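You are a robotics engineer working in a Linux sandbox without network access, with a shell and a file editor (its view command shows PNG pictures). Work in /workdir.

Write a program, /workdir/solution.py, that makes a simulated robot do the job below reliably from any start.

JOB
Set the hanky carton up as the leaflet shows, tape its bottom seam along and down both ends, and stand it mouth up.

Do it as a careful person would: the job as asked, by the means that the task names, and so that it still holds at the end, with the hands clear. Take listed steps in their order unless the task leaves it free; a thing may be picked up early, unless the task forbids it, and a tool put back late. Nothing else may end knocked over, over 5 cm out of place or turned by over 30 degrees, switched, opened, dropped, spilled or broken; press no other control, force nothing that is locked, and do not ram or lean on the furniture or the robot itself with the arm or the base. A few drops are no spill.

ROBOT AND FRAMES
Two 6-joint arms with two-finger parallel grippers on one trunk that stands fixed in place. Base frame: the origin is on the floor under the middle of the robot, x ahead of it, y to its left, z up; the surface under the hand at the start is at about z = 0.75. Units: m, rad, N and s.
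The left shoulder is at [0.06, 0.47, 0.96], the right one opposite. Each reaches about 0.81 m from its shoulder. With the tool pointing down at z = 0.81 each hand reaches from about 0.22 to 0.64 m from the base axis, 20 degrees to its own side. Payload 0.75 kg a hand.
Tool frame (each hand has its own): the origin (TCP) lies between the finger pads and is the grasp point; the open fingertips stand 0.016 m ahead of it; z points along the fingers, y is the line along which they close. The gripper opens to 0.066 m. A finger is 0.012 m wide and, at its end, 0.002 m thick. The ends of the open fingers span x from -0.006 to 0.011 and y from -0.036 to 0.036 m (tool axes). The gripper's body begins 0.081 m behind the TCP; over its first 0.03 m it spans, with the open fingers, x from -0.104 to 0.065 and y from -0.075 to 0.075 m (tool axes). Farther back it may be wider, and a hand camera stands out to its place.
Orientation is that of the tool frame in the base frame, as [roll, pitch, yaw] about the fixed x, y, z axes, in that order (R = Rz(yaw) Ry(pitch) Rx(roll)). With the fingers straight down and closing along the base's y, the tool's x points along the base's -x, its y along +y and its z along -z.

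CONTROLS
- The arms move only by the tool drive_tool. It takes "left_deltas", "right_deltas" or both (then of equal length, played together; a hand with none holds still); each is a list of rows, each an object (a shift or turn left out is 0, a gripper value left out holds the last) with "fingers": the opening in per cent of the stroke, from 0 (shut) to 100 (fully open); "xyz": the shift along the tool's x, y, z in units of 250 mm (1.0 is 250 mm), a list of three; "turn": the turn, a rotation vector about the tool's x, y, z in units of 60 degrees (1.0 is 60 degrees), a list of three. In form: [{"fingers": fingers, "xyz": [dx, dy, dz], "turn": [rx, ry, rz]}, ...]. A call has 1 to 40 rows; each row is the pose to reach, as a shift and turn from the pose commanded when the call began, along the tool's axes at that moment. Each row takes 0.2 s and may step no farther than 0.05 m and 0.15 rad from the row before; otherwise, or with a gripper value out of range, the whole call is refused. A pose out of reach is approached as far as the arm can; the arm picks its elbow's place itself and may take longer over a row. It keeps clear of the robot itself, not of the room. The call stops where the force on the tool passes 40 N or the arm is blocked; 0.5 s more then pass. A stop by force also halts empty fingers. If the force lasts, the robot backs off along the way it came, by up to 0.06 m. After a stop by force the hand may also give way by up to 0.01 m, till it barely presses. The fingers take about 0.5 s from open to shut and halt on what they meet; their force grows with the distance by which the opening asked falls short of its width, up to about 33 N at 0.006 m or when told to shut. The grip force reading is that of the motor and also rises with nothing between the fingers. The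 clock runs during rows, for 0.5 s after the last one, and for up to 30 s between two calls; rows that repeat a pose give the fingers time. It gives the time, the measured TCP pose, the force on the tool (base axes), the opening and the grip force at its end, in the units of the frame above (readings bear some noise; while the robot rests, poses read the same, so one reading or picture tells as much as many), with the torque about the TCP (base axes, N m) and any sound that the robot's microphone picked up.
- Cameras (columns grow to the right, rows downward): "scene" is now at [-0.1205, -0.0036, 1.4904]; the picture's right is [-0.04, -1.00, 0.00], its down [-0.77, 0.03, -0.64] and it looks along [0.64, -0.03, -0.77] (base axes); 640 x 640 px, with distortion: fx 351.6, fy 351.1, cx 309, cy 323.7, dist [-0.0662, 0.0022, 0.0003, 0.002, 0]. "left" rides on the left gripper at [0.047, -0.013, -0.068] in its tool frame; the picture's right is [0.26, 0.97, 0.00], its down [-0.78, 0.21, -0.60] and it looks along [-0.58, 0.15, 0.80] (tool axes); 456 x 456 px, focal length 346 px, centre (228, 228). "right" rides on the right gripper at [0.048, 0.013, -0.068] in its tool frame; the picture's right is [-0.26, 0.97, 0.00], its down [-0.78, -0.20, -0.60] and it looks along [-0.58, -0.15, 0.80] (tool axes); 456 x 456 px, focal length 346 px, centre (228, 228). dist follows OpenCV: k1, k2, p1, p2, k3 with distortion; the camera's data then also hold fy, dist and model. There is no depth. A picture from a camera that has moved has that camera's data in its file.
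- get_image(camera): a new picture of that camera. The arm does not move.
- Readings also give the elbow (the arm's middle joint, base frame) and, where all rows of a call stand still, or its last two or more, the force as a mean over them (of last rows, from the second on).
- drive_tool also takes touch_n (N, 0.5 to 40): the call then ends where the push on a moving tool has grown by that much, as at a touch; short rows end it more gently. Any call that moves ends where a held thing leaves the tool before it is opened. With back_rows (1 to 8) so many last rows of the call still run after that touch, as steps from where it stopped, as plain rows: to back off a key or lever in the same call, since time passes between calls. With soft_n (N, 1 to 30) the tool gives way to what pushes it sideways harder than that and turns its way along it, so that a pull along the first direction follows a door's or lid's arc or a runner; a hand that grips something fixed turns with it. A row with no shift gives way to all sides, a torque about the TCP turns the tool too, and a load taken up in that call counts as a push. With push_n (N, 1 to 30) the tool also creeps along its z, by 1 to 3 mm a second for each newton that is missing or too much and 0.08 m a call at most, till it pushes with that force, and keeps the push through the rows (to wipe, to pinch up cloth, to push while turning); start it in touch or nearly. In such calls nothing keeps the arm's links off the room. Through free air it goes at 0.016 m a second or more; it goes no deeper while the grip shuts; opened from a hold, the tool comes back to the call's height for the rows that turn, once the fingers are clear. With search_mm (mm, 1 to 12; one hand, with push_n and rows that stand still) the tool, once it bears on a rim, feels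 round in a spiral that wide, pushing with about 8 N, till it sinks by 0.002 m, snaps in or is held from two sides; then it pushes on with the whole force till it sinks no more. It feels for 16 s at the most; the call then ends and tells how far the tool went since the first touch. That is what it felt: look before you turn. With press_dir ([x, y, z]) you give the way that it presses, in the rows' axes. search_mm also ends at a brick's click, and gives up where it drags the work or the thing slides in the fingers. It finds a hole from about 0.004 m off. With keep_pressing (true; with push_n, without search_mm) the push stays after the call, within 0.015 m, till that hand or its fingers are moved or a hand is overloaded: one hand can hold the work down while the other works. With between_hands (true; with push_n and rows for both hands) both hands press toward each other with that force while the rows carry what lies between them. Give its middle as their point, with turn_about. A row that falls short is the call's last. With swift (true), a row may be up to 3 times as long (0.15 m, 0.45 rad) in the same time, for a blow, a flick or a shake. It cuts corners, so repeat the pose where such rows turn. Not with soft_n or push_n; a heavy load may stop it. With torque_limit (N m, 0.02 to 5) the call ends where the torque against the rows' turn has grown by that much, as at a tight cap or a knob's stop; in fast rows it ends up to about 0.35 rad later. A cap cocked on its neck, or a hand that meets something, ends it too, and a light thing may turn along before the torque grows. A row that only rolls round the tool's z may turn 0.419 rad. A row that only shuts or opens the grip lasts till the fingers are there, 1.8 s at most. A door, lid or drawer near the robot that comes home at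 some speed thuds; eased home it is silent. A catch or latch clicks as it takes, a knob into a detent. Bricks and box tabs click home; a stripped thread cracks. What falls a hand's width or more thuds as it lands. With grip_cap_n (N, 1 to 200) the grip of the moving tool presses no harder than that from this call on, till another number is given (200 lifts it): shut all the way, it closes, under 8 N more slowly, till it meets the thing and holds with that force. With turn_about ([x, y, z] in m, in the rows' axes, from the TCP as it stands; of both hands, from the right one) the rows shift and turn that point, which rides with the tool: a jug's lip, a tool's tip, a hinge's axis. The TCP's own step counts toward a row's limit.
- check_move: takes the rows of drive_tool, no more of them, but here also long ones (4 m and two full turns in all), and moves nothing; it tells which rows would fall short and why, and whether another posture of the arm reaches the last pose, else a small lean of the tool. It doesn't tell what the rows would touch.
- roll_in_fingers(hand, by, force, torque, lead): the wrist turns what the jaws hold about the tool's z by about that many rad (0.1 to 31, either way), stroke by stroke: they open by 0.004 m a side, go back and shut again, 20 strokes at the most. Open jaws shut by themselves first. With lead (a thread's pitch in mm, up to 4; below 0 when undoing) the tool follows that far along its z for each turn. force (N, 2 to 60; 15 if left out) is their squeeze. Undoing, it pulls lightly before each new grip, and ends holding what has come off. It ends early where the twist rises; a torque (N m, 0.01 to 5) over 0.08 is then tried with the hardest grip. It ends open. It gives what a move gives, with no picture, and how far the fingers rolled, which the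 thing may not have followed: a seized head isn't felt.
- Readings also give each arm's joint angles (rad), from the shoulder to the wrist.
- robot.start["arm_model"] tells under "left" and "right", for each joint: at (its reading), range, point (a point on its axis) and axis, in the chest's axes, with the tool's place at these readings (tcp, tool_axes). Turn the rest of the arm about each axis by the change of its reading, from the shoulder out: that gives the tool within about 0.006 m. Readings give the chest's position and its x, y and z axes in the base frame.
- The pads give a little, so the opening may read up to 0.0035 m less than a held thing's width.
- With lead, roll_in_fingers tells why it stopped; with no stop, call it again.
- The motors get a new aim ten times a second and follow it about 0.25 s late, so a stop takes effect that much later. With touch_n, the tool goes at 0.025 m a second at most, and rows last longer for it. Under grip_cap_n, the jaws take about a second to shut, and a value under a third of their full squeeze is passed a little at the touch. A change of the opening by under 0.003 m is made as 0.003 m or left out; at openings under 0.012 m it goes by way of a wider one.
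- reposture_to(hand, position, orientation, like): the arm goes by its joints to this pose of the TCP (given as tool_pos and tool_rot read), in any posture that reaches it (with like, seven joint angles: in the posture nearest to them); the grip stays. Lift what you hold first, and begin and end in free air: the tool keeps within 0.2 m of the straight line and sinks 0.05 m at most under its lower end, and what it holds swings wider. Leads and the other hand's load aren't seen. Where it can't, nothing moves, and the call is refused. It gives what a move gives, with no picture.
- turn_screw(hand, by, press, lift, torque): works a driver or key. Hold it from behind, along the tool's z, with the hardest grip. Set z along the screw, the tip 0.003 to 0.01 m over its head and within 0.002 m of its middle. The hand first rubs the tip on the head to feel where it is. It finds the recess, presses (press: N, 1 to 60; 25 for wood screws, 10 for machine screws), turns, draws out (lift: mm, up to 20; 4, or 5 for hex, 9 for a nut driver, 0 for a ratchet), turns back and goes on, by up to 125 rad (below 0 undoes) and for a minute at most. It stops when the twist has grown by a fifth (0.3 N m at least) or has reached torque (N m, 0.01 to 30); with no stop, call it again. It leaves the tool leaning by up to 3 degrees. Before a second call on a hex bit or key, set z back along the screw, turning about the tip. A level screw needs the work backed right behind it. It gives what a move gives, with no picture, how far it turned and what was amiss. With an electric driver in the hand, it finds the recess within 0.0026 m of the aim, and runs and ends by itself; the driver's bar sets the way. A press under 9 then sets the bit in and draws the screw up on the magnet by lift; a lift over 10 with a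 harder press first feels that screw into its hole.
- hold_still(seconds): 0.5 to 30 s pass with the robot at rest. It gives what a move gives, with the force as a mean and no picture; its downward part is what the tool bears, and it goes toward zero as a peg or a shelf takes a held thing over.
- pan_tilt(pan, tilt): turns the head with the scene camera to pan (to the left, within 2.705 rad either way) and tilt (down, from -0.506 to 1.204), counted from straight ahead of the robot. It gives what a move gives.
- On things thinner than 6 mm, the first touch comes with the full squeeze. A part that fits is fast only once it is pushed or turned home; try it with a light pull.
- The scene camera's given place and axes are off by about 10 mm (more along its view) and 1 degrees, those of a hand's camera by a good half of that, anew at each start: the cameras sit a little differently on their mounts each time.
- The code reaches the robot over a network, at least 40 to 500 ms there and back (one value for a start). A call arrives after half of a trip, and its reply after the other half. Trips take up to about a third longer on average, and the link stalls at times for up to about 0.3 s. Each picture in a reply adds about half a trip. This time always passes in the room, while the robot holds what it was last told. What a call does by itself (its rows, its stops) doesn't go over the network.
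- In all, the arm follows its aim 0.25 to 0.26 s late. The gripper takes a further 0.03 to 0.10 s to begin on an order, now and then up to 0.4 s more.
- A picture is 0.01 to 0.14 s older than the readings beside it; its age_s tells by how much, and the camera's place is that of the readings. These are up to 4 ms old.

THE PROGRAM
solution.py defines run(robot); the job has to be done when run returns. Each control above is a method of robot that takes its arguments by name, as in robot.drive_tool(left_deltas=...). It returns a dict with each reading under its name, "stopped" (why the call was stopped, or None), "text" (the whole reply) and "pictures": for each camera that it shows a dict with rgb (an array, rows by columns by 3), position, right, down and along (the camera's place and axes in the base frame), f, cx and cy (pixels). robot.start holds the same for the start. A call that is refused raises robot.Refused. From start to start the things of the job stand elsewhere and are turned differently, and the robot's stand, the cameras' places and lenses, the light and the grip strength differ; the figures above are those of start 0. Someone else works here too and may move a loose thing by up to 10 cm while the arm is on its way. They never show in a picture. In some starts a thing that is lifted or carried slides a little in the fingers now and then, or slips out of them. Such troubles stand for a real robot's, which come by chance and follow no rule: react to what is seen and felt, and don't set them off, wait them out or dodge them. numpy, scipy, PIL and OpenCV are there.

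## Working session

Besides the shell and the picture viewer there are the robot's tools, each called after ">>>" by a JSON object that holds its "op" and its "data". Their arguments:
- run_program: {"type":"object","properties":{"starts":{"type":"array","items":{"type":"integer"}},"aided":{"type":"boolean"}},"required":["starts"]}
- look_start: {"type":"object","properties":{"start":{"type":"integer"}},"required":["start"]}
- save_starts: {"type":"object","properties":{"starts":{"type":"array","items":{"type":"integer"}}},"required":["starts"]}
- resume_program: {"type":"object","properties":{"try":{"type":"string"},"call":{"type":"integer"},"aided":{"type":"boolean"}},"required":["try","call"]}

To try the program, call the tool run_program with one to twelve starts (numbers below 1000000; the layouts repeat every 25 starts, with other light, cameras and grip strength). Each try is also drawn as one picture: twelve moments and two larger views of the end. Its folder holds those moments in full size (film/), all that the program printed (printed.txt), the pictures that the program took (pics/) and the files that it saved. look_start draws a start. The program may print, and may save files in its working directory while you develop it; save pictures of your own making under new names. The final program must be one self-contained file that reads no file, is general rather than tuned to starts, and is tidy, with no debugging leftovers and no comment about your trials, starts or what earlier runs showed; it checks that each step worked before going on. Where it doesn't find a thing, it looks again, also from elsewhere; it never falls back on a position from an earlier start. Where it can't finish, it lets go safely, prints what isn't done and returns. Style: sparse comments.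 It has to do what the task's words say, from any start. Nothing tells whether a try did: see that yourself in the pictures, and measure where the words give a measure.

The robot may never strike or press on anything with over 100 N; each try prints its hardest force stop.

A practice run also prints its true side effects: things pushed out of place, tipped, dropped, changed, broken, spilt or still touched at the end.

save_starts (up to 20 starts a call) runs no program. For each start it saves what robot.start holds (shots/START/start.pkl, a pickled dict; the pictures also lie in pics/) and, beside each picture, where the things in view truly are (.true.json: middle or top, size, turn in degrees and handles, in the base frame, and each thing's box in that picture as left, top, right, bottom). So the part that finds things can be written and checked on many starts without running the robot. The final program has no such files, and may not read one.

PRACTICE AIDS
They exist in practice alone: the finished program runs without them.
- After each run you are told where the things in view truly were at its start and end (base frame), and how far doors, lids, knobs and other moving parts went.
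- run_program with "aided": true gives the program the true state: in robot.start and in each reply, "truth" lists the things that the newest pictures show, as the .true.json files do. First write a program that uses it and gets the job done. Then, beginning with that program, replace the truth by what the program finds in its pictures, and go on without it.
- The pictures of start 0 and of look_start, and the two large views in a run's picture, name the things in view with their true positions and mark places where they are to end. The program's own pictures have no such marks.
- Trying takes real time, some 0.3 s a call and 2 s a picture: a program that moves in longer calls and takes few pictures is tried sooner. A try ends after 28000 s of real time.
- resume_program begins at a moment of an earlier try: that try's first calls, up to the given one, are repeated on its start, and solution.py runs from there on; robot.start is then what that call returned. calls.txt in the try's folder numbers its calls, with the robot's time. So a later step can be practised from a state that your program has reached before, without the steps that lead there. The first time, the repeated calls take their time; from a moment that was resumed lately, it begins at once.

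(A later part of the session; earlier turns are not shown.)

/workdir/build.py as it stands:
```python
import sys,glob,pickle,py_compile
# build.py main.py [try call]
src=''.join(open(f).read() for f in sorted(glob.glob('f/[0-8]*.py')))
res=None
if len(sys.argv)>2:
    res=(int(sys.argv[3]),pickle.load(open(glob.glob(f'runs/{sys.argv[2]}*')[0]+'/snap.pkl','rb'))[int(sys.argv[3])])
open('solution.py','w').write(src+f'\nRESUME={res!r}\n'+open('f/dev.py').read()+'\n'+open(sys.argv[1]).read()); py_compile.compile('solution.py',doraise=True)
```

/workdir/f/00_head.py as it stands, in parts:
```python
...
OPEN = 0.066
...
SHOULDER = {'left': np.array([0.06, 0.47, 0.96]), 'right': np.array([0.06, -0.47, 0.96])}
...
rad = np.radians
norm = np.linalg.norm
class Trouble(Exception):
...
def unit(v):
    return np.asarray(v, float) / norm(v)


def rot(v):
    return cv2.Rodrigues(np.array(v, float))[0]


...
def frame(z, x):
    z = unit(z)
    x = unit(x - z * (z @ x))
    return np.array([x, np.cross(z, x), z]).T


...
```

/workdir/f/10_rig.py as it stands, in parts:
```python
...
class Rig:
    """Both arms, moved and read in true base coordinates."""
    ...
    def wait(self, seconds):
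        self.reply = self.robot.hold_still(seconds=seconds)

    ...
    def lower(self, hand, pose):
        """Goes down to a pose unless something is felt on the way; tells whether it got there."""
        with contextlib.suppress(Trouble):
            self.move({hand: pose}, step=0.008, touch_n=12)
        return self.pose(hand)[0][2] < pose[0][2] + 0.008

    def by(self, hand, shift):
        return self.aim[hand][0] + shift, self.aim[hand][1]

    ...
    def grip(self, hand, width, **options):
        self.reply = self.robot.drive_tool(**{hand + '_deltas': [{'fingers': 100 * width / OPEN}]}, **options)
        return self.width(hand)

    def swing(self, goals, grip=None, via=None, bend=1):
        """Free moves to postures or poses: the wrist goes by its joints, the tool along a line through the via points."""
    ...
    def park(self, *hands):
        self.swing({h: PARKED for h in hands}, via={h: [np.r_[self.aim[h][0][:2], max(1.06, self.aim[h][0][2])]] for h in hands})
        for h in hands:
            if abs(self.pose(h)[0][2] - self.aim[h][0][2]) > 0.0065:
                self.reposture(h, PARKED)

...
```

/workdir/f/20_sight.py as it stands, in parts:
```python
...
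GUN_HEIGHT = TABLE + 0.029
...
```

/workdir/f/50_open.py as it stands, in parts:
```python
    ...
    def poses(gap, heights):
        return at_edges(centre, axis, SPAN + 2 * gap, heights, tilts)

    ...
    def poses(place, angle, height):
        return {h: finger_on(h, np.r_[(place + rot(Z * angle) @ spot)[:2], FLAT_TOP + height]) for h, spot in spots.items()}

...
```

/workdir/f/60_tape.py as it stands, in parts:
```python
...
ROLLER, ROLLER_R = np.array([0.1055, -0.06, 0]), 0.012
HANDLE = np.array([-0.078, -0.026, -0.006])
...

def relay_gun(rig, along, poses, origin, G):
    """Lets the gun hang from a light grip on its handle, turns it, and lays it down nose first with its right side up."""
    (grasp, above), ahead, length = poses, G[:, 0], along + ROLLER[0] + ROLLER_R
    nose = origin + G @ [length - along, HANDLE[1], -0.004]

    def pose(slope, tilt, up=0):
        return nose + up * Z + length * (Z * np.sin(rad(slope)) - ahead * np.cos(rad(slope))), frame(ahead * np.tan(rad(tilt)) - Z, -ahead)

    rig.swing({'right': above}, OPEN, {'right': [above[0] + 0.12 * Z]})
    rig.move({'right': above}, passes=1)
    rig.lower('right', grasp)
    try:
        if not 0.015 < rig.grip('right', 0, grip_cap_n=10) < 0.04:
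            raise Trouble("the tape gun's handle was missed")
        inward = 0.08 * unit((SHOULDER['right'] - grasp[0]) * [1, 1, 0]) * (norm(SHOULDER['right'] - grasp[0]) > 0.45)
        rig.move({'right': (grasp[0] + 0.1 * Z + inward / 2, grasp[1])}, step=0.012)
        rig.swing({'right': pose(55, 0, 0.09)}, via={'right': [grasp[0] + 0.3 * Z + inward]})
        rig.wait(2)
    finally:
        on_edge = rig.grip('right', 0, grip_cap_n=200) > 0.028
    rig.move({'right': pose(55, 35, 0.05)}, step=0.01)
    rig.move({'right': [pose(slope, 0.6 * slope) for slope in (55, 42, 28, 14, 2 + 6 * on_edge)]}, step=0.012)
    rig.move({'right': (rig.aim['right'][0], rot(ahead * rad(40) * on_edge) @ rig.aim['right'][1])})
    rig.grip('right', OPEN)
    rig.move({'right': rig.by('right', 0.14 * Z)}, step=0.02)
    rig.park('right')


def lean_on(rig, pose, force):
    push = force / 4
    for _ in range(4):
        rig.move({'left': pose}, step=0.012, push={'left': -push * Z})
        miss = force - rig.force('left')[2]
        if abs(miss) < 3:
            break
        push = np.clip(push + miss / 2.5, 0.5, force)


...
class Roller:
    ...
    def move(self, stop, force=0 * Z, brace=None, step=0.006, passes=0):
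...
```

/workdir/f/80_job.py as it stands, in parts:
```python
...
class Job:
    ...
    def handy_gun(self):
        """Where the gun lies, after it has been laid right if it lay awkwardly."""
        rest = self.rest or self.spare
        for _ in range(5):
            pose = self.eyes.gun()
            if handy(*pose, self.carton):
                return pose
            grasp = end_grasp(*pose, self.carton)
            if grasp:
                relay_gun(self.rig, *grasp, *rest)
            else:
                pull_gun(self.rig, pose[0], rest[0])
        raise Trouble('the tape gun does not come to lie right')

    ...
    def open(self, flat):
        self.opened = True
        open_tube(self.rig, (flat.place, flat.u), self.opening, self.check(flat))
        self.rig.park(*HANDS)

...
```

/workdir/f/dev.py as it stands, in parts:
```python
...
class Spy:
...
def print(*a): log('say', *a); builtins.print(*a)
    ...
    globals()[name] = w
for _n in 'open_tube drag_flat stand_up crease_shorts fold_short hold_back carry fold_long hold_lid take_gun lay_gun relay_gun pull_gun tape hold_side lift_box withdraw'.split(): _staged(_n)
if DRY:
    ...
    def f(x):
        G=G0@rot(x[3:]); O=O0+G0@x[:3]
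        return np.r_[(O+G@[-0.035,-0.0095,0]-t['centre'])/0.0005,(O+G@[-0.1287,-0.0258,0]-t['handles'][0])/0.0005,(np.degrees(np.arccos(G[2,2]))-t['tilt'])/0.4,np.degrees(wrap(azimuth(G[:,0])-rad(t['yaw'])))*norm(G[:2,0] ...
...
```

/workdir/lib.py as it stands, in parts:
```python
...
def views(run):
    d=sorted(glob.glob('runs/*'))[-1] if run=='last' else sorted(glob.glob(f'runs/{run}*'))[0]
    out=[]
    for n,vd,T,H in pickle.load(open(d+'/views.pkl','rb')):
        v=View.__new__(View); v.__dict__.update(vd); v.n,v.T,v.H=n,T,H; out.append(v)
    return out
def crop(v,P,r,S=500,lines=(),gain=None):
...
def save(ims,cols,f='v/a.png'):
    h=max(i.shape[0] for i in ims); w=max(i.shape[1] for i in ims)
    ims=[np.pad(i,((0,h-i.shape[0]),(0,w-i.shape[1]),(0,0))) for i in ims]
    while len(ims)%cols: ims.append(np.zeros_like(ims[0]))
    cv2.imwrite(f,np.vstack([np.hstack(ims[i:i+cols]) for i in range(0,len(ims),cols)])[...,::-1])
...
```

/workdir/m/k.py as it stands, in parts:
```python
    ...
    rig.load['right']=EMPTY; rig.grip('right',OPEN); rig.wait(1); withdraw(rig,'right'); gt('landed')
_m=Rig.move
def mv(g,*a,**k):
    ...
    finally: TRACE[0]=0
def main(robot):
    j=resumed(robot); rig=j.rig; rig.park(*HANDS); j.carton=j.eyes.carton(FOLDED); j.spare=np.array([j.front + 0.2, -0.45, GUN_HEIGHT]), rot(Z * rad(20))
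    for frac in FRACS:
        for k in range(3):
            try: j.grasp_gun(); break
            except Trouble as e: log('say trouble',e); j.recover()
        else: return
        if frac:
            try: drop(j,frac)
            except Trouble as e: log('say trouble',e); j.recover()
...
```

```bash
cd /workdir; cut -c1-135 runs/096_start124/log.txt | sed 's/ W=89.*//' | grep  "say\|see\|-- [rp]\|!!" | grep -v "heard: thud$" | head -60
```

```text
225 484s see bottom up [384 -99] -44 W89 [48 93 48 90] q0.54/419 d[4 1] 1
240 533s see gun [837 -376] -21 d[286 -75] 157.0/90 (54s)
-- relay_gun
  !! 251 drive_tool stopped in row 20 (right hand): the force on the tool passed its limit at 40 N (the readings are from after the sto
say trouble stopped in row 20 (right hand): the force on the tool passed its limit at 40 N (the readings are from after the stop); the 
271 638s see gun [576 -538] -28 d[321 -130] 173.0/90 (57s)
-- relay_gun
say trouble the tape gun's handle was missed
297 717s see gun [578 -539] -28 d[322 -131] 173.0/90 (50s)
-- relay_gun
say trouble the tape gun's handle was missed
```

```bash
cd /workdir && cut -c1-135 runs/096_start124/log.txt | sed 's/ W=89.*//' | sed -n '4,18p'; python3 -c "
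import cv2,numpy as np,glob
F=sorted(glob.glob('runs/096_start124/film/*')); print([f[-9:] for f in F])
ims=[cv2.resize(cv2.imread(f)[110:300,280:520],None,fx=1.4,fy=1.4) for f in F[-5:-1]]; cv2.imwrite('v/a.png',np.hstack(ims))"
```

```text
-- relay_gun
241 555s sw r[666 -337 884] e[0 1 -2] F[0 -0 1] w66
243 557s m r[665 -337 883] e[-1 1 -4] F[4 2 1]
244 561s m r[683 -341 800] e[-1 3 -1] F[-5 -1 1]
244 561s low r[683 -341 800] e[-1 3 -1] F[-5 -1 1] w66
245 564s g r[685 -342 800] e[1 2 -1] F[1 1 1] w34
246 567s m r[642 -349 893] e[-2 3 -8] F[6 2 -2]
247 570s sw r[418 -417 1086] e[1 2 -2] F[4 1 -3] w33
248 572s wait
249 574s g r[415 -418 1087] e[-1 1 -2] F[2 1 -4] w33
250 576s m r[415 -419 1047] e[-2 1 -2] F[4 2 -4]
  !! 251 drive_tool stopped in row 20 (right hand): the force on the tool passed its limit at 40 N (the readings are from after the sto
say trouble stopped in row 20 (right hand): the force on the tool passed its limit at 40 N (the readings are from after the stop); the 
-- withdraw
252 581s m l[434 354 1122] e[0 -0 0] F[2 0 1] r[353 -406 928] e[-0 -0 2] F[-0 -0 -2]
['_481s.png', '_484s.png', '_491s.png', '_517s.png', '_555s.png', '_587s.png', '_606s.png', '_620s.png', '_673s.png', '_689s.png', '_703s.png', '_749s.png']
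```

View /workdir/v/a.png

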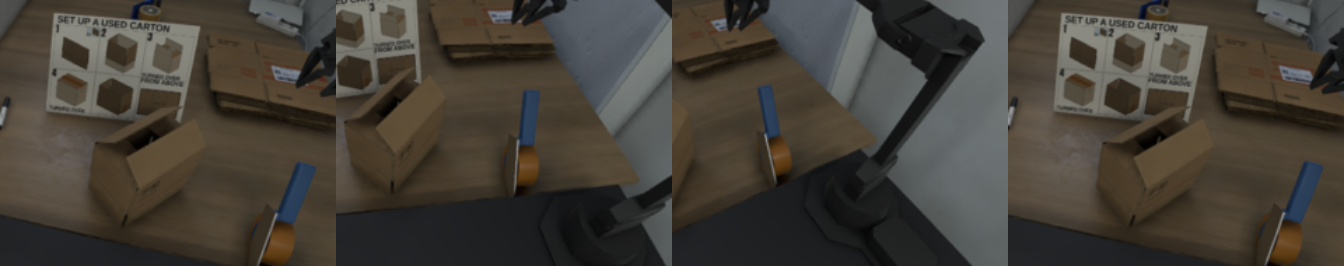

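```bash
cd /workdir && python3 - <<'E'
s=open('f/60_tape.py').read()
old=s[s.index("def relay_gun("):s.index("def lean_on(")]
new='''def hang_and_lay(rig, length, inward, origin, G):
    """Lifts the lightly held gun so that it hangs, turns it, and lays it down nose first with its right side up."""
    p, ahead = rig.aim['right'][0], G[:, 0]
    nose = origin + G @ [ROLLER[0] + ROLLER_R, HANDLE[1], -0.004]

    def pose(slope, tilt, up=0):
        return nose + up * Z + length * (Z * np.sin(rad(slope)) - ahead * np.cos(rad(slope))), frame(ahead * np.tan(rad(tilt)) - Z, -ahead)

    rig.move({'right': rig.by('right', 0.1 * Z + inward / 2)}, step=0.012)
    rig.swing({'right': pose(55, 0, 0.09)}, via={'right': [p + 0.3 * Z + inward]})
    rig.wait(2)
    rig.grip('right', 0, grip_cap_n=200)
    rig.move({'right': pose(55, 35, 0.05)}, step=0.01)
    rig.move({'right': [pose(slope, 0.6 * slope) for slope in (55, 42, 28, 14, 2)]}, step=0.012)


def tip_over(rig, inward):
    p, R = rig.by('right', inward + 0.015 * Z)
    axis = unit(np.cross(R[:, 1], Z))
    rig.move({'right': [(p, R), (p, rot(axis * np.copysign(rad(45), axis[0])) @ R)]}, step=0.012)


def right_gun(rig, along, poses, rest):
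    """A handle that is wide in the fingers tells that the gun stands on edge."""
    (grasp, above), home = poses, (SHOULDER['right'] - poses[0][0]) * [1, 1, 0]
    inward = unit(home) * np.clip(norm(home) - 0.42, 0, 0.08)
    rig.swing({'right': above}, OPEN, {'right': [above[0] + 0.12 * Z]})
    rig.move({'right': above}, passes=1)
    rig.lower('right', grasp)
    try:
        width = rig.grip('right', 0, grip_cap_n=10)
        if not 0.015 < width < 0.04:
            raise Trouble("the tape gun's handle was missed")
        if width > 0.0325:
            tip_over(rig, inward)
        else:
            hang_and_lay(rig, along + ROLLER[0] + ROLLER_R, inward, *rest)
    finally:
        rig.grip('right', OPEN, grip_cap_n=200)
    rig.move({'right': rig.by('right', 0.08 * Z - 0.06 * rig.aim['right'][1][:, 2])}, step=0.02)
    rig.park('right')


'''
s=s.replace(old,new); open('f/60_tape.py','w').write(s)
s=open('f/80_job.py').read()
s=s.replace("relay_gun(self.rig, *grasp, *rest)","right_gun(self.rig, *grasp, rest)"); open('f/80_job.py','w').write(s)
s=open('f/dev.py').read(); s=s.replace("relay_gun pull_gun","right_gun tip_over pull_gun"); open('f/dev.py','w').write(s)
s=open('m/k.py').read(); s=s[:s.index('_m=Rig.move')]+s[s.index('def main'):]; open('m/k.py','w').write(s)
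E
python3 build.py m/k.py 094_start124 220
```

```text
(no output)
```

```bash
cd /workdir && python3 - <<'E'
s=open('f/60_tape.py').read()
s=s.replace("        if width > 0.0325:\n","        if width > 0.03 and grasp[0][2] > GUN_HEIGHT + 0.012:\n")
s=s.replace('''"""A handle that is wide in the fingers tells that the gun stands on edge."""''','''"""A raised handle that is wide in the fingers tells that the gun stands on edge."""''')
open('f/60_tape.py','w').write(s)
E
python3 build.py m/k.py 094_start124 220
```

```text
(no output)
```

>>> {"op": "resume_program", "data": {"try": "094_start124", "call": 220, "aided": true}}

```text
start 124: the program ran to its end; ended at 814 s after 116 calls; force stops 1, the hardest at 40 N; side effects: none; picture: runs/097_start124/film.png
truly, at the start (base frame, m): hanky carton middle [0.358, -0.075, 0.751], turned -72.0 degrees; blue tape gun middle [0.418, -0.407, 0.779], turned -9.0 degrees; hanky carton left wall middle [0.347, -0.041, 0.757], turned to 2.0 degrees (shut 90.0, open 0.0); hanky carton left top flap middle [0.43, -0.015, 0.757], turned to 0.0 degrees (shut 90.0, open 0.0); hanky carton back wall middle [0.4, -0.208, 0.76], turned to 178.0 degrees (shut 90.0, open 0.0); hanky carton left bottom flap middle [0.265, -0.067, 0.757], turned to 0.0 degrees (shut 90.0, open 0.0); hanky carton front top flap middle [0.444, -0.047, 0.751], turned to 0.0 degrees (shut 90.0, open 0.0); hanky carton back bottom flap middle [0.314, -0.235, 0.76], turned to 0.0 degrees (shut 90.0, open 0.0); hanky carton back top flap middle [0.486, -0.181, 0.76], turned to 0.0 degrees (shut 90.0, open 0.0); hanky carton front bottom flap middle [0.272, -0.102, 0.751], turned to 0.0 degrees (shut 90.0, open 0.0);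 carton leaflet middle [0.711, -0.004, 0.883], turned -85.0 degrees; marker pen middle [0.555, 0.325, 0.759], turned 7.0 degrees; flat cup carton first short base flap middle [0.764, -0.421, 0.786], turned to 0.1 degrees (shut 90.0, open 0.0); used tissue carton first short base flap middle [0.792, -0.407, 0.818], turned to -8.8 degrees (shut 90.0, open 0.0); flat cup carton second long base flap middle [0.764, -0.456, 0.783], turned to 0.0 degrees (shut 90.0, open 0.0); flat tea carton first short base flap middle [0.768, -0.423, 0.774], turned to 0.1 degrees (shut 90.0, open 0.0)
truly, at the end (base frame, m): hanky carton middle [0.331, -0.151, 0.875], turned -44.0 degrees; hanky carton right bottom flap middle [0.433, -0.15, 0.926], turned to 91.7 degrees (shut 90.0, open 0.0); hanky carton front bottom flap middle [0.349, -0.132, 0.953], turned to 49.7 degrees (shut 90.0, open 0.0); hanky carton right wall middle [0.458, -0.175, 0.875], turned to 89.0 degrees (shut 90.0, open 0.0); hanky carton back bottom flap middle [0.414, -0.068, 0.955], turned to 45.5 degrees (shut 90.0, open 0.0); blue tape gun middle [0.418, -0.405, 0.779], turned -9.0 degrees; new tape roll middle [0.555, 0.415, 0.774], turned -90.0 degrees; hanky carton left bottom flap middle [0.33, -0.051, 0.926], turned to 91.3 degrees (shut 90.0, open 0.0); hanky carton right top flap middle [0.458, -0.175, 0.788], turned to 0.0 degrees (shut 90.0, open 0.0); marker pen middle [0.555, 0.325, 0.759], turned 7.0 degrees; hanky carton back wall middle [0.432, -0.05, 0.875], turned to 91.0 degrees (shut 90.0, open 0.0); hanky carton front top flap middle [0.331, -0.151, 0.785], turned to 1.4 degrees (shut 90.0, open 0.0); hanky carton left wall middle [0.305, -0.026, 0.875], turned to 89.0 degrees (shut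 90.0, open 0.0)
truly, parts that move: hanky carton left wall turns from 90 (shut) to 0 (open) degrees: 2 at the start, 2 to 89 on the way, 89 at the end; hanky carton left top flap turns from 90 (shut) to 0 (open) degrees: 0 at the start, 0 to 0 on the way, 0 at the end; hanky carton back wall turns from 90 (shut) to 0 (open) degrees: 178 at the start, 91 to 178 on the way, 91 at the end; hanky carton left bottom flap turns from 90 (shut) to 0 (open) degrees: 0 at the start, 0 to 91.3 on the way, 91.3 at the end; hanky carton front top flap turns from 90 (shut) to 0 (open) degrees: 0 at the start, 0 to 1.4 on the way, 1.4 at the end; hanky carton back bottom flap turns from 90 (shut) to 0 (open) degrees: 0 at the start, 0 to 45.5 on the way, 45.5 at the end; hanky carton back top flap turns from 90 (shut) to 0 (open) degrees: 0 at the start, 0 to 1.7 on the way, 1.7 at the end; hanky carton front bottom flap turns from 90 (shut) to 0 (open) degrees: 0 at the start, 0 to 49.7 on the way, 49.7 at the end
```

```bash
cd /workdir; cut -c1-135 runs/097_start124/log.txt | sed 's/ W=89.*//' | grep  "say\|see\|-- [rp]\|-- tip\|!!" | grep -v "heard: thud$" | head -60
```

```text
225 484s see bottom up [384 -99] -44 W89 [48 93 48 90] q0.54/421 d[4 1] 2
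240 533s see gun [835 -379] -23 d[284 -78] 157.0/90 (50s)
-- right_gun
-- tip_over
264 607s see gun [750 -329] -2 d[283 -7] 179.0/176 (42s)
280 658s see gun [717 -378] -1 FLIPPED d[250 -57] 179.0/176 (39s)
say trouble the tape gun has moved
300 717s see gun [733 -308] -2 d[266 14] 179.0/176 (41s)
-- right_gun
  !! 311 drive_tool stopped in row 13 (right hand): the held thing left the tool; the commanded pose is now the measured one
say trouble stopped in row 13 (right hand): the held thing left the tool; the commanded pose is now the measured one
320 761s see gun [450 -464] -52 FLIPPED d[8 4] -53.0/176 (12s)
-- right_gun
  !! 330 drive_tool stopped in row 28 (right hand): the force on the tool passed its limit at 40 N (the readings are from after the sto
say trouble stopped in row 28 (right hand): the force on the tool passed its limit at 40 N (the readings are from after the stop); the 
```

```bash
cd /workdir && cut -c1-125 runs/097_start124/log.txt | sed 's/ W=89.*//' | sed -n '/^300 /,$p' | grep -v " l\[" | head -36; python3 -c "
from lib import *
D={v.n:v for v in views('097')}; print([n for n in D if D[n].name=='right'])
ims=[crop(D[n],D[n].T['blue tape gun']['centre'],75,330) for n in (252,288)]+[cv2.resize(D[n].rgb,(330,330)) for n in (264,280)]; save(ims,4)"
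```

```text
300 717s see gun [733 -308] -2 d[266 14] 179.0/176 (41s)
-- right_gun
301 729s sw r[580 -329 892] e[3 0 1] F[-0 0 1] w66
303 730s m r[579 -330 889] e[1 -0 -2] F[2 1 0]
304 735s m r[580 -330 801] e[2 -1 -0] F[2 0 2]
304 735s low r[580 -330 801] e[2 -1 -0] F[2 0 2] w66
305 738s g r[578 -331 797] e[0 -2 -4] F[2 -0 3] w25
306 741s m r[540 -340 896] e[1 -0 -5] F[6 2 -3]
307 744s sw r[416 -419 1087] e[-0 -0 -1] F[4 1 -3] w23
308 746s wait
309 748s g r[416 -419 1087] e[-1 -0 -1] F[4 1 -2] w22
310 750s m r[415 -421 1047] e[-2 -1 -1] F[4 1 -3]
  !! 311 drive_tool stopped in row 13 (right hand): the held thing left the tool; the commanded pose is now the measured one
312 754s g r[363 -410 946] e[0 0 -0] F[0 0 1] w66
say trouble stopped in row 13 (right hand): the held thing left the tool; the commanded pose is now the measured one
-- withdraw
320 761s see gun [450 -464] -52 FLIPPED d[8 4] -53.0/176 (12s)
-- right_gun
321 777s sw r[381 -335 859] e[1 -1 1] F[-0 1 1] w66
322 778s m r[381 -335 858] e[1 -1 1] F[0 -0 1]
323 782s m r[375 -327 769] e[0 -0 0] F[1 -0 2]
323 782s low r[375 -327 769] e[0 -0 0] F[1 -0 2] w66
324 786s g r[374 -326 767] e[-1 -0 -2] F[1 -1 1] w22
325 789s m r[374 -326 869] e[-0 -0 -0] F[1 -0 -5]
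326 793s sw r[415 -420 1084] e[-1 -1 -4] F[-4 -0 -6] w22
327 796s wait
328 797s g r[416 -420 1085] e[-0 -1 -3] F[-4 -0 -6] w22
329 799s m r[414 -420 1046] e[-2 -1 -2] F[4 0 -3]
  !! 330 drive_tool stopped in row 28 (right hand): the force on the tool passed its limit at 40 N (the readings are from aft
331 807s g r[304 -400 793] e[0 -0 0] F[0 0 1] w66
say trouble stopped in row 28 (right hand): the force on the tool passed its limit at 40 N (the readings are from after the s
-- withdraw
[238, 239, 240, 262, 263, 264, 278, 279, 280, 298, 299, 300]
```

View /workdir/v/a.png

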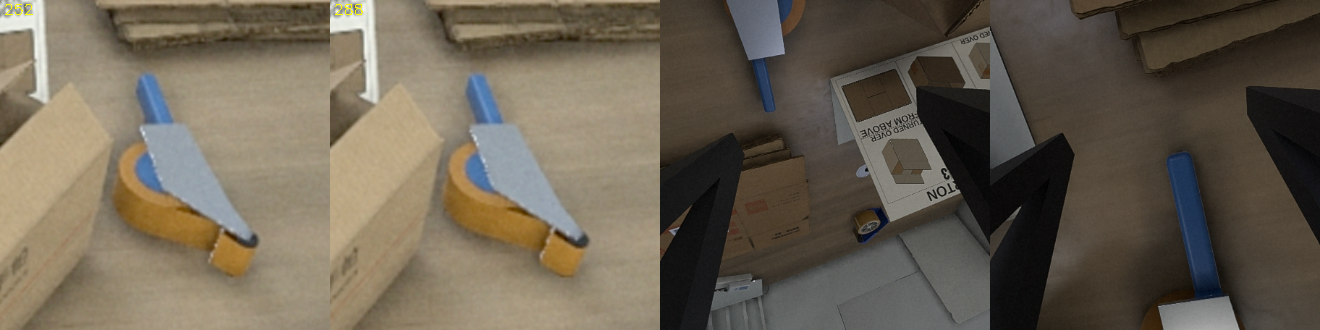

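```bash
cd /workdir && ls && wc -l f/*.py && diff -rq f f_old5 | head
```

```text
L
LL
R
RL
S
TL
__pycache__
ba.pkl
ba.py
build.py
chk.py
chk2.py
chk3.py
chk4.py
design.py
dry.py
ds.py
eg.py
eh.py
ev.py
f
f_old1
f_old2
f_old3
f_old4
f_old5
fitk.py
fitm.py
fk2.py
gp.py
ko.py
ko2.py
lib.py
lst.py
m
mk.sh
mock.py
mont.py
ov.py
pics
pt.py
qs.py
runs
shots
show.py
solution.py
src
start0
t.py
t1.py
t10.py
t11.py
t12.py
t13.py
t14.py
t15.py
t16.py
t2.py
t3.py
t4.py
t5.py
t6.py
t7.py
t8.py
t9.py
tl.py
tp.py
v
vis.py
  240 f/00_head.py
  239 f/10_rig.py
  255 f/20_sight.py
   88 f/30_eyes.py
  115 f/50_open.py
  149 f/55_fold.py
  262 f/60_tape.py
   47 f/70_flip.py
  242 f/80_job.py
  129 f/dev.py
 1766 total
Files f/10_rig.py and f_old5/10_rig.py differ
Files f/20_sight.py and f_old5/20_sight.py differ
Files f/30_eyes.py and f_old5/30_eyes.py differ
Files f/60_tape.py and f_old5/60_tape.py differ
Files f/80_job.py and f_old5/80_job.py differ
Files f/dev.py and f_old5/dev.py differ
```

```bash
cd /workdir && cat f/60_tape.py
```

```text
# ---------------------------------------------------------------- taping

ROLLER, ROLLER_R = np.array([0.1055, -0.06, 0]), 0.012
HANDLE = np.array([-0.078, -0.026, -0.006])
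END = LONG / 2 + 0.003 + ROLLER_R
GRASP, CARRIED = (frame([np.sin(tilt), 0, -np.cos(tilt)], X) for tilt in rad([27, 30]))
HELD = -HANDLE @ CARRIED, CARRIED.T


def gun_axes(lean, travel):
    """The gun upright on its roller, its handle leaning ahead by so many degrees."""
    return frame(np.cross(Z, travel), -travel * np.sin(rad(lean)) - Z * np.cos(rad(lean)))


def skew(origin, G):
    """The lying gun's angle to the arm; at zero the wrist would come to the end of its roll."""
    return wrap(azimuth(G[:, 0]) - azimuth(origin + G @ HANDLE - SHOULDER['right']))


def handle_pose(origin, G, up, grasp=CARRIED):
    angle = skew(origin, G)
    return origin + G @ HANDLE + up * Z, rot(Z * np.copysign(max(rad(9) - abs(angle), 0), angle)) @ G @ grasp


def gun_gap(origin, G, centre, u):
    """The room between the lying gun and the flat carton."""
    points = (origin - centre + np.array([[0, 0, 0], [-0.19, -0.026, 0], ROLLER]) @ G.T) @ np.c_[u, np.cross(Z, u)]
    return min(norm(np.maximum(np.abs(points) - [SPAN / 2, HIGH / 2 + FLAP], 0), axis=1) - [0.053, 0.015, 0.015])


def over_gun(rig, origin, G):
    p, R = handle_pose(origin, G, 0.14)
    rig.swing({'right': (p, R)}, via={'right': [np.r_[p[:2], np.clip(rig.aim['right'][0][2], p[2], 1.0)]]})


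def take_gun(rig, origin, G):
    rig.move({'right': handle_pose(origin, G, 0.042, GRASP)}, OPEN, step=0.025, passes=1)
    if not rig.lower('right', handle_pose(origin, G, 0, GRASP)) or not 0.017 < rig.grip('right', 0) < 0.028:
        raise Trouble("the tape gun's handle was missed")
    rig.load['right'] = (3.0, HELD[0], HELD[0] + HELD[1] @ ROLLER)


def lay_gun(rig, origin, G):
    rig.move({'right': handle_pose(origin, G, 0.045)}, step=0.02, passes=1)
    rig.lower('right', handle_pose(origin, G, 0.002))
    rig.load['right'] = EMPTY
    rig.grip('right', OPEN)
    rig.move({'right': handle_pose(origin, G, 0.14)}, step=0.02)
    rig.park('right')


def off_box(pose, carton):
    """The room between a hand and the carton."""
    d = (pose[0] - carton.place + (HULL[:, None] + HULL) @ pose[1].T / 2) @ np.array([carton.u, np.cross(Z, carton.u), Z]).T
    return (np.abs(d) - [LONG / 2, SHORT / 2 + 0.01, 0 if carton.rest == 'lying' else LID - TABLE + 0.05]).max(2).min()


def handy(origin, G, carton):
    """Whether the gun lies so that it can be taken for taping."""
    poses = [handle_pose(origin, G, up, GRASP) for up in (0, 0.14)]
    flat = G[2, 2] > 0 and origin[2] < GUN_HEIGHT + 0.01
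    return flat and abs(skew(origin, G)) < rad(70) and all(reachable({'right': p}, 0.004, -0.01) and off_box(p, carton) > 0 for p in poses)


def end_grasp(origin, G, carton):
    """The best grasp near the end of the handle, however the gun lies; None if there is none."""
    grasps = []
    for along, tilt, lean, yaw in itertools.product((0.155, 0.135), (0, 14, -14, 28, -28), (0, 15, -15, 28, -28), (0, 13, -13)):
        R = rot(G[:, 0] * rad(lean)) @ rot(G[:, 1] * rad(tilt)) @ rot(Z * rad(yaw)) @ frame(-Z, np.cross(Z, G[:, 1]))
        p = origin + G @ [-along, HANDLE[1], 0]
        p[2] = max(p[2] - 0.004, TABLE + TIP + 0.003 + 0.03 * abs(R[2, 1]))
        poses = [(p, R), (p + 0.05 * Z - 0.04 * R[:, 2], R)]
        if all(reachable({'right': pose}, 0.006) and posture('right', pose, 1)[4] > 0.2 for pose in poses):
            grasps.append((abs(tilt) / 40 + (abs(lean) + abs(yaw)) / 20 - 20 * along - 90 * min(off_box((p, R), carton), 0.025), along, poses))
    return min(grasps, key=lambda grasp: grasp[0])[1:] if grasps else None


def pull_gun(rig, origin, goal):
    """Fingertips pressed on the roll draw the gun toward the goal."""
    top, shift = np.r_[origin[:2], GUN_HEIGHT + 0.027], (goal - origin) * min(0.12 / norm(goal - origin), 1)
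    if not reachable({'right': finger_on('right', top)}, 0.004):
        raise Trouble('the tape gun lies out of reach')
    rig.swing({'right': finger_on('right', top + 0.06 * Z)}, 0.02, {'right': [top + 0.15 * Z + shift / 2]})
    for tip in (top, top + shift):
        rig.move({'right': finger_on('right', tip)}, step=0.008, push={'right': -6 * Z})
    rig.move({'right': rig.by('right', 0.08 * Z)}, step=0.015)
    rig.park('right')


def hang_and_lay(rig, length, inward, origin, G):
    """Lifts the lightly held gun so that it hangs, turns it, and lays it down nose first with its right side up."""
    p, ahead = rig.aim['right'][0], G[:, 0]
    nose = origin + G @ [ROLLER[0] + ROLLER_R, HANDLE[1], -0.004]

    def pose(slope, tilt, up=0):
        return nose + up * Z + length * (Z * np.sin(rad(slope)) - ahead * np.cos(rad(slope))), frame(ahead * np.tan(rad(tilt)) - Z, -ahead)

    rig.move({'right': rig.by('right', 0.1 * Z + inward / 2)}, step=0.012)
    rig.swing({'right': pose(55, 0, 0.09)}, via={'right': [p + 0.3 * Z + inward]})
    rig.wait(2)
    rig.grip('right', 0, grip_cap_n=200)
    rig.move({'right': pose(55, 35, 0.05)}, step=0.01)
    rig.move({'right': [pose(slope, 0.6 * slope) for slope in (55, 42, 28, 14, 2)]}, step=0.012)


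def tip_over(rig, inward):
    p, R = rig.by('right', inward + 0.015 * Z)
    axis = unit(np.cross(R[:, 1], Z))
    rig.move({'right': [(p, R), (p, rot(axis * np.copysign(rad(45), axis[0])) @ R)]}, step=0.012)


def right_gun(rig, along, poses, rest):
    """A raised handle that is wide in the fingers tells that the gun stands on edge."""
    (grasp, above), home = poses, (SHOULDER['right'] - poses[0][0]) * [1, 1, 0]
    inward = unit(home) * np.clip(norm(home) - 0.42, 0, 0.08)
    rig.swing({'right': above}, OPEN, {'right': [above[0] + 0.12 * Z]})
    rig.move({'right': above}, passes=1)
    rig.lower('right', grasp)
    try:
        width = rig.grip('right', 0, grip_cap_n=10)
        if not 0.015 < width < 0.04:
            raise Trouble("the tape gun's handle was missed")
        if width > 0.03 and grasp[0][2] > GUN_HEIGHT + 0.012:
            tip_over(rig, inward)
        else:
            hang_and_lay(rig, along + ROLLER[0] + ROLLER_R, inward, *rest)
    finally:
        rig.grip('right', OPEN, grip_cap_n=200)
    rig.move({'right': rig.by('right', 0.08 * Z - 0.06 * rig.aim['right'][1][:, 2])}, step=0.02)
    rig.park('right')


def lean_on(rig, pose, force):
    push = force / 4
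    for _ in range(4):
        rig.move({'left': pose}, step=0.012, push={'left': -push * Z})
        miss = force - rig.force('left')[2]
        if abs(miss) < 3:
            break
        push = np.clip(push + miss / 2.5, 0.5, force)


def hold_lid(rig, place, u, check):
    R = frame(u * np.cos(rad(42)) - Z * np.sin(rad(42)), -Z)
    tip = np.r_[(place - 0.035 * u)[:2], LID]
    rig.swing({'left': tool(tip + 0.075 * Z, R)}, OPEN)
    check()
    rig.move({'left': tool(tip + 0.07 * Z, R)}, passes=1)
    lean_on(rig, tool(tip + 0.005 * Z, R), 21)


def hold_side(rig, place, u):
    """Holds the lid beside the seam, out of the gun's way."""
    v = np.cross(Z, u)
    R = frame(rot(Z * rad(30)) @ -v - Z * np.tan(rad(34)), -Z)
    tip = np.r_[(place - 0.015 * u + 0.03 * v)[:2], LID]
    rig.swing({'left': tool(tip + 0.035 * Z, R)}, 0, {'left': [tip + 0.06 * Z + 0.08 * v - 0.06 * u]})
    lean_on(rig, tool(tip + 0.007 * Z, R), 15)


def lift_off(rig, away):
    rig.move({'left': rig.aim['left']})
    rig.move({'left': [rig.by('left', 0.025 * Z), rig.by('left', 0.05 * Z + away)]}, step=0.025)


def on_seam(place, u, held, along, up, lean):
    """The tool pose that puts the roller's axle so far along the seam from its middle, and so far above the lid."""
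    R = gun_axes(lean, -u) @ held[1].T
    return np.r_[place[:2], LID + up] - along * u - R @ (held[0] + held[1] @ ROLLER), R


def raise_gun(rig, place, u):
    rig.move({'right': rig.by('right', (0.14 if rig.aim['right'][0][1] < place[1] - 0.22 else 0.26) * Z)}, step=0.02)
    pose = on_seam(place, u, HELD, -END - 0.03, 0.03, -35)
    rig.swing({'right': pose}, via={'right': [pose[0] + 0.04 * u - 0.03 * np.cross(Z, u)]})


class Roller:
    """The tape gun's roller on the carton. A stop is a place along the seam, a height and a lean."""

    def __init__(self, rig, place, u, held):
        self.rig, self.seam = rig, (place, u, held)
        self.hold, self.felt, self.spot, self.laid = rig.push['left'], np.zeros(3), None, None

    def reaches(self, stop):
        return reachable({'right': on_seam(*self.seam, *stop)}, 0.006)

    def move(self, stop, force=0 * Z, brace=None, step=0.006, passes=0):
        rig, (p, R) = self.rig, on_seam(*self.seam, *stop)
        ways, push = {'right': (p + self.felt, R)}, {'right': force}
        if brace is not None:
            ways['left'], push['left'] = rig.aim['left'], self.hold - brace * force
        rig.heard.clear()
        rig.move(ways, step=step, passes=passes, push=push)
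        self.spot = np.clip(stop[:2], [ROLLER_R - END, -HIGH], [END - ROLLER_R, 0])
        if 'rip' in rig.heard:
            self.laid = self.spot

    def press(self, stop, normal, force, follow=0.008, **options):
        """Also shifts later stops to where the card is felt."""
        self.move(stop, -force * normal, **options)
        lag = self.rig.pose('right')[0] - self.rig.aim['right'][0]
        if norm(lag) > 0.024:
            raise Trouble('the tape gun left the carton')
        self.gap = -lag @ normal
        self.felt = np.clip(self.felt - np.clip(0.8 * self.gap, -0.3 * follow, follow) * normal, -0.018, 0.018)

    def run(self, stops, normal, force, **options):
        """Tape is heard to run every 2 cm; where it stays silent for longer, the roller rubs on with more force."""
        ahead = np.array([normal[2], normal @ self.seam[1], 0])
        for stop in stops:
            for k in range(7):
                self.press(stop + 0.003 * (k % 2) * ahead, normal, force, **options)
                if 'snap' in self.rig.heard:
                    raise Trouble('the tape parted')
                if self.laid is not None and norm(self.spot - self.laid) < 0.0205:
                    break
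                force = min(force + 0.8, 9.5)
            if self.laid is None:
                raise Trouble('the tape does not stick')
        return force


def tape(rig, place, u, held):
    """Up the right end, along the seam and down the left end, where tilting the gun cuts the tape."""
    roller, before = Roller(rig, place, u, held), (-END - 0.02, -0.052, -48)
    if not roller.reaches(before):
        raise Trouble('the tape gun has turned in the hand')
    steep = next((lean for lean in (-60, -56, -52) if roller.reaches((-END - 0.006, -0.052, lean))), -48)
    roller.move(before, step=0.02, passes=1)
    roller.move((-END, -0.052, steep), -2 * u, 0.6)
    force = roller.run([(-END, up, steep) for up in (-0.052, -0.039, -0.026)] + [(-END, -0.013, steep / 2 - 23)], u, 5, brace=0.6)
    roller.run([(-END, -0.001, -44)], u, min(force, 5.5), brace=0.6, follow=0)
    roller.move((0.003 - END, 0.009, -38), -2 * u, 0.3)
    roller.move((0.014 - END, 0.016, -30), -u, 0)
    roller.move((0.027 - END, 0.014, -22))
    roller.run([(a, ROLLER_R, lean) for a, lean in ((-0.092, -18), (-0.071, -12), (-0.05, -7))], Z, 5.2, follow=0.003)
    lift_off(rig, 0.13 * np.cross(Z, u) - 0.12 * u)
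    roller.felt[:2] /= 2
    roller.run([(a, ROLLER_R, 3 + 200 * a) for a in np.linspace(-0.028, 0.081, 6)], Z, 5.2, follow=0.002)
    roller.run([(0.101, ROLLER_R, 24)], Z, 4.5, follow=0)
    roller.move((0.101, ROLLER_R, 32), -1.5 * Z)
    roller.move((0.101, ROLLER_R, 54), -1.5 * Z, step=0.015)
    hold_side(rig, place, u)
    for stop, force in (((END - 0.002, 0.011, 58), 1), ((END + 0.007, 0, 66), 0), ((END + 0.005, -0.011, 74), 0)):
        roller.move(stop, -force * Z)
    for _ in range(4):
        roller.run([(END, -0.011, 74)], -u, 5.5, step=0.002)
        if roller.gap < 0.003:
            break
    roller.run([(END, up, 74) for up in (-0.022, -0.033, -0.044, -0.055)], -u, 6.5)
    for lean, force in ((64, 5.5), (55, 5), (48, 4.5), (42, 4), (36, 4), (31, 4)):
        roller.press((END, -0.055, lean), -u, force, follow=0.003, step=0.008)
        if 'snap' in rig.heard:
            break
    roller.move((END + 0.03, -0.05, lean))
    roller.move((END + 0.05, 0.01, lean))
    lift_off(rig, 0.04 * Y)
    rig.park('left')
    rig.move({'right': [rig.by('right', 0.03 * Z - 0.04 * Y), rig.by('right', 0.06 * Z - 0.2 * Y + 0.06 * X)]}, step=0.012)
```

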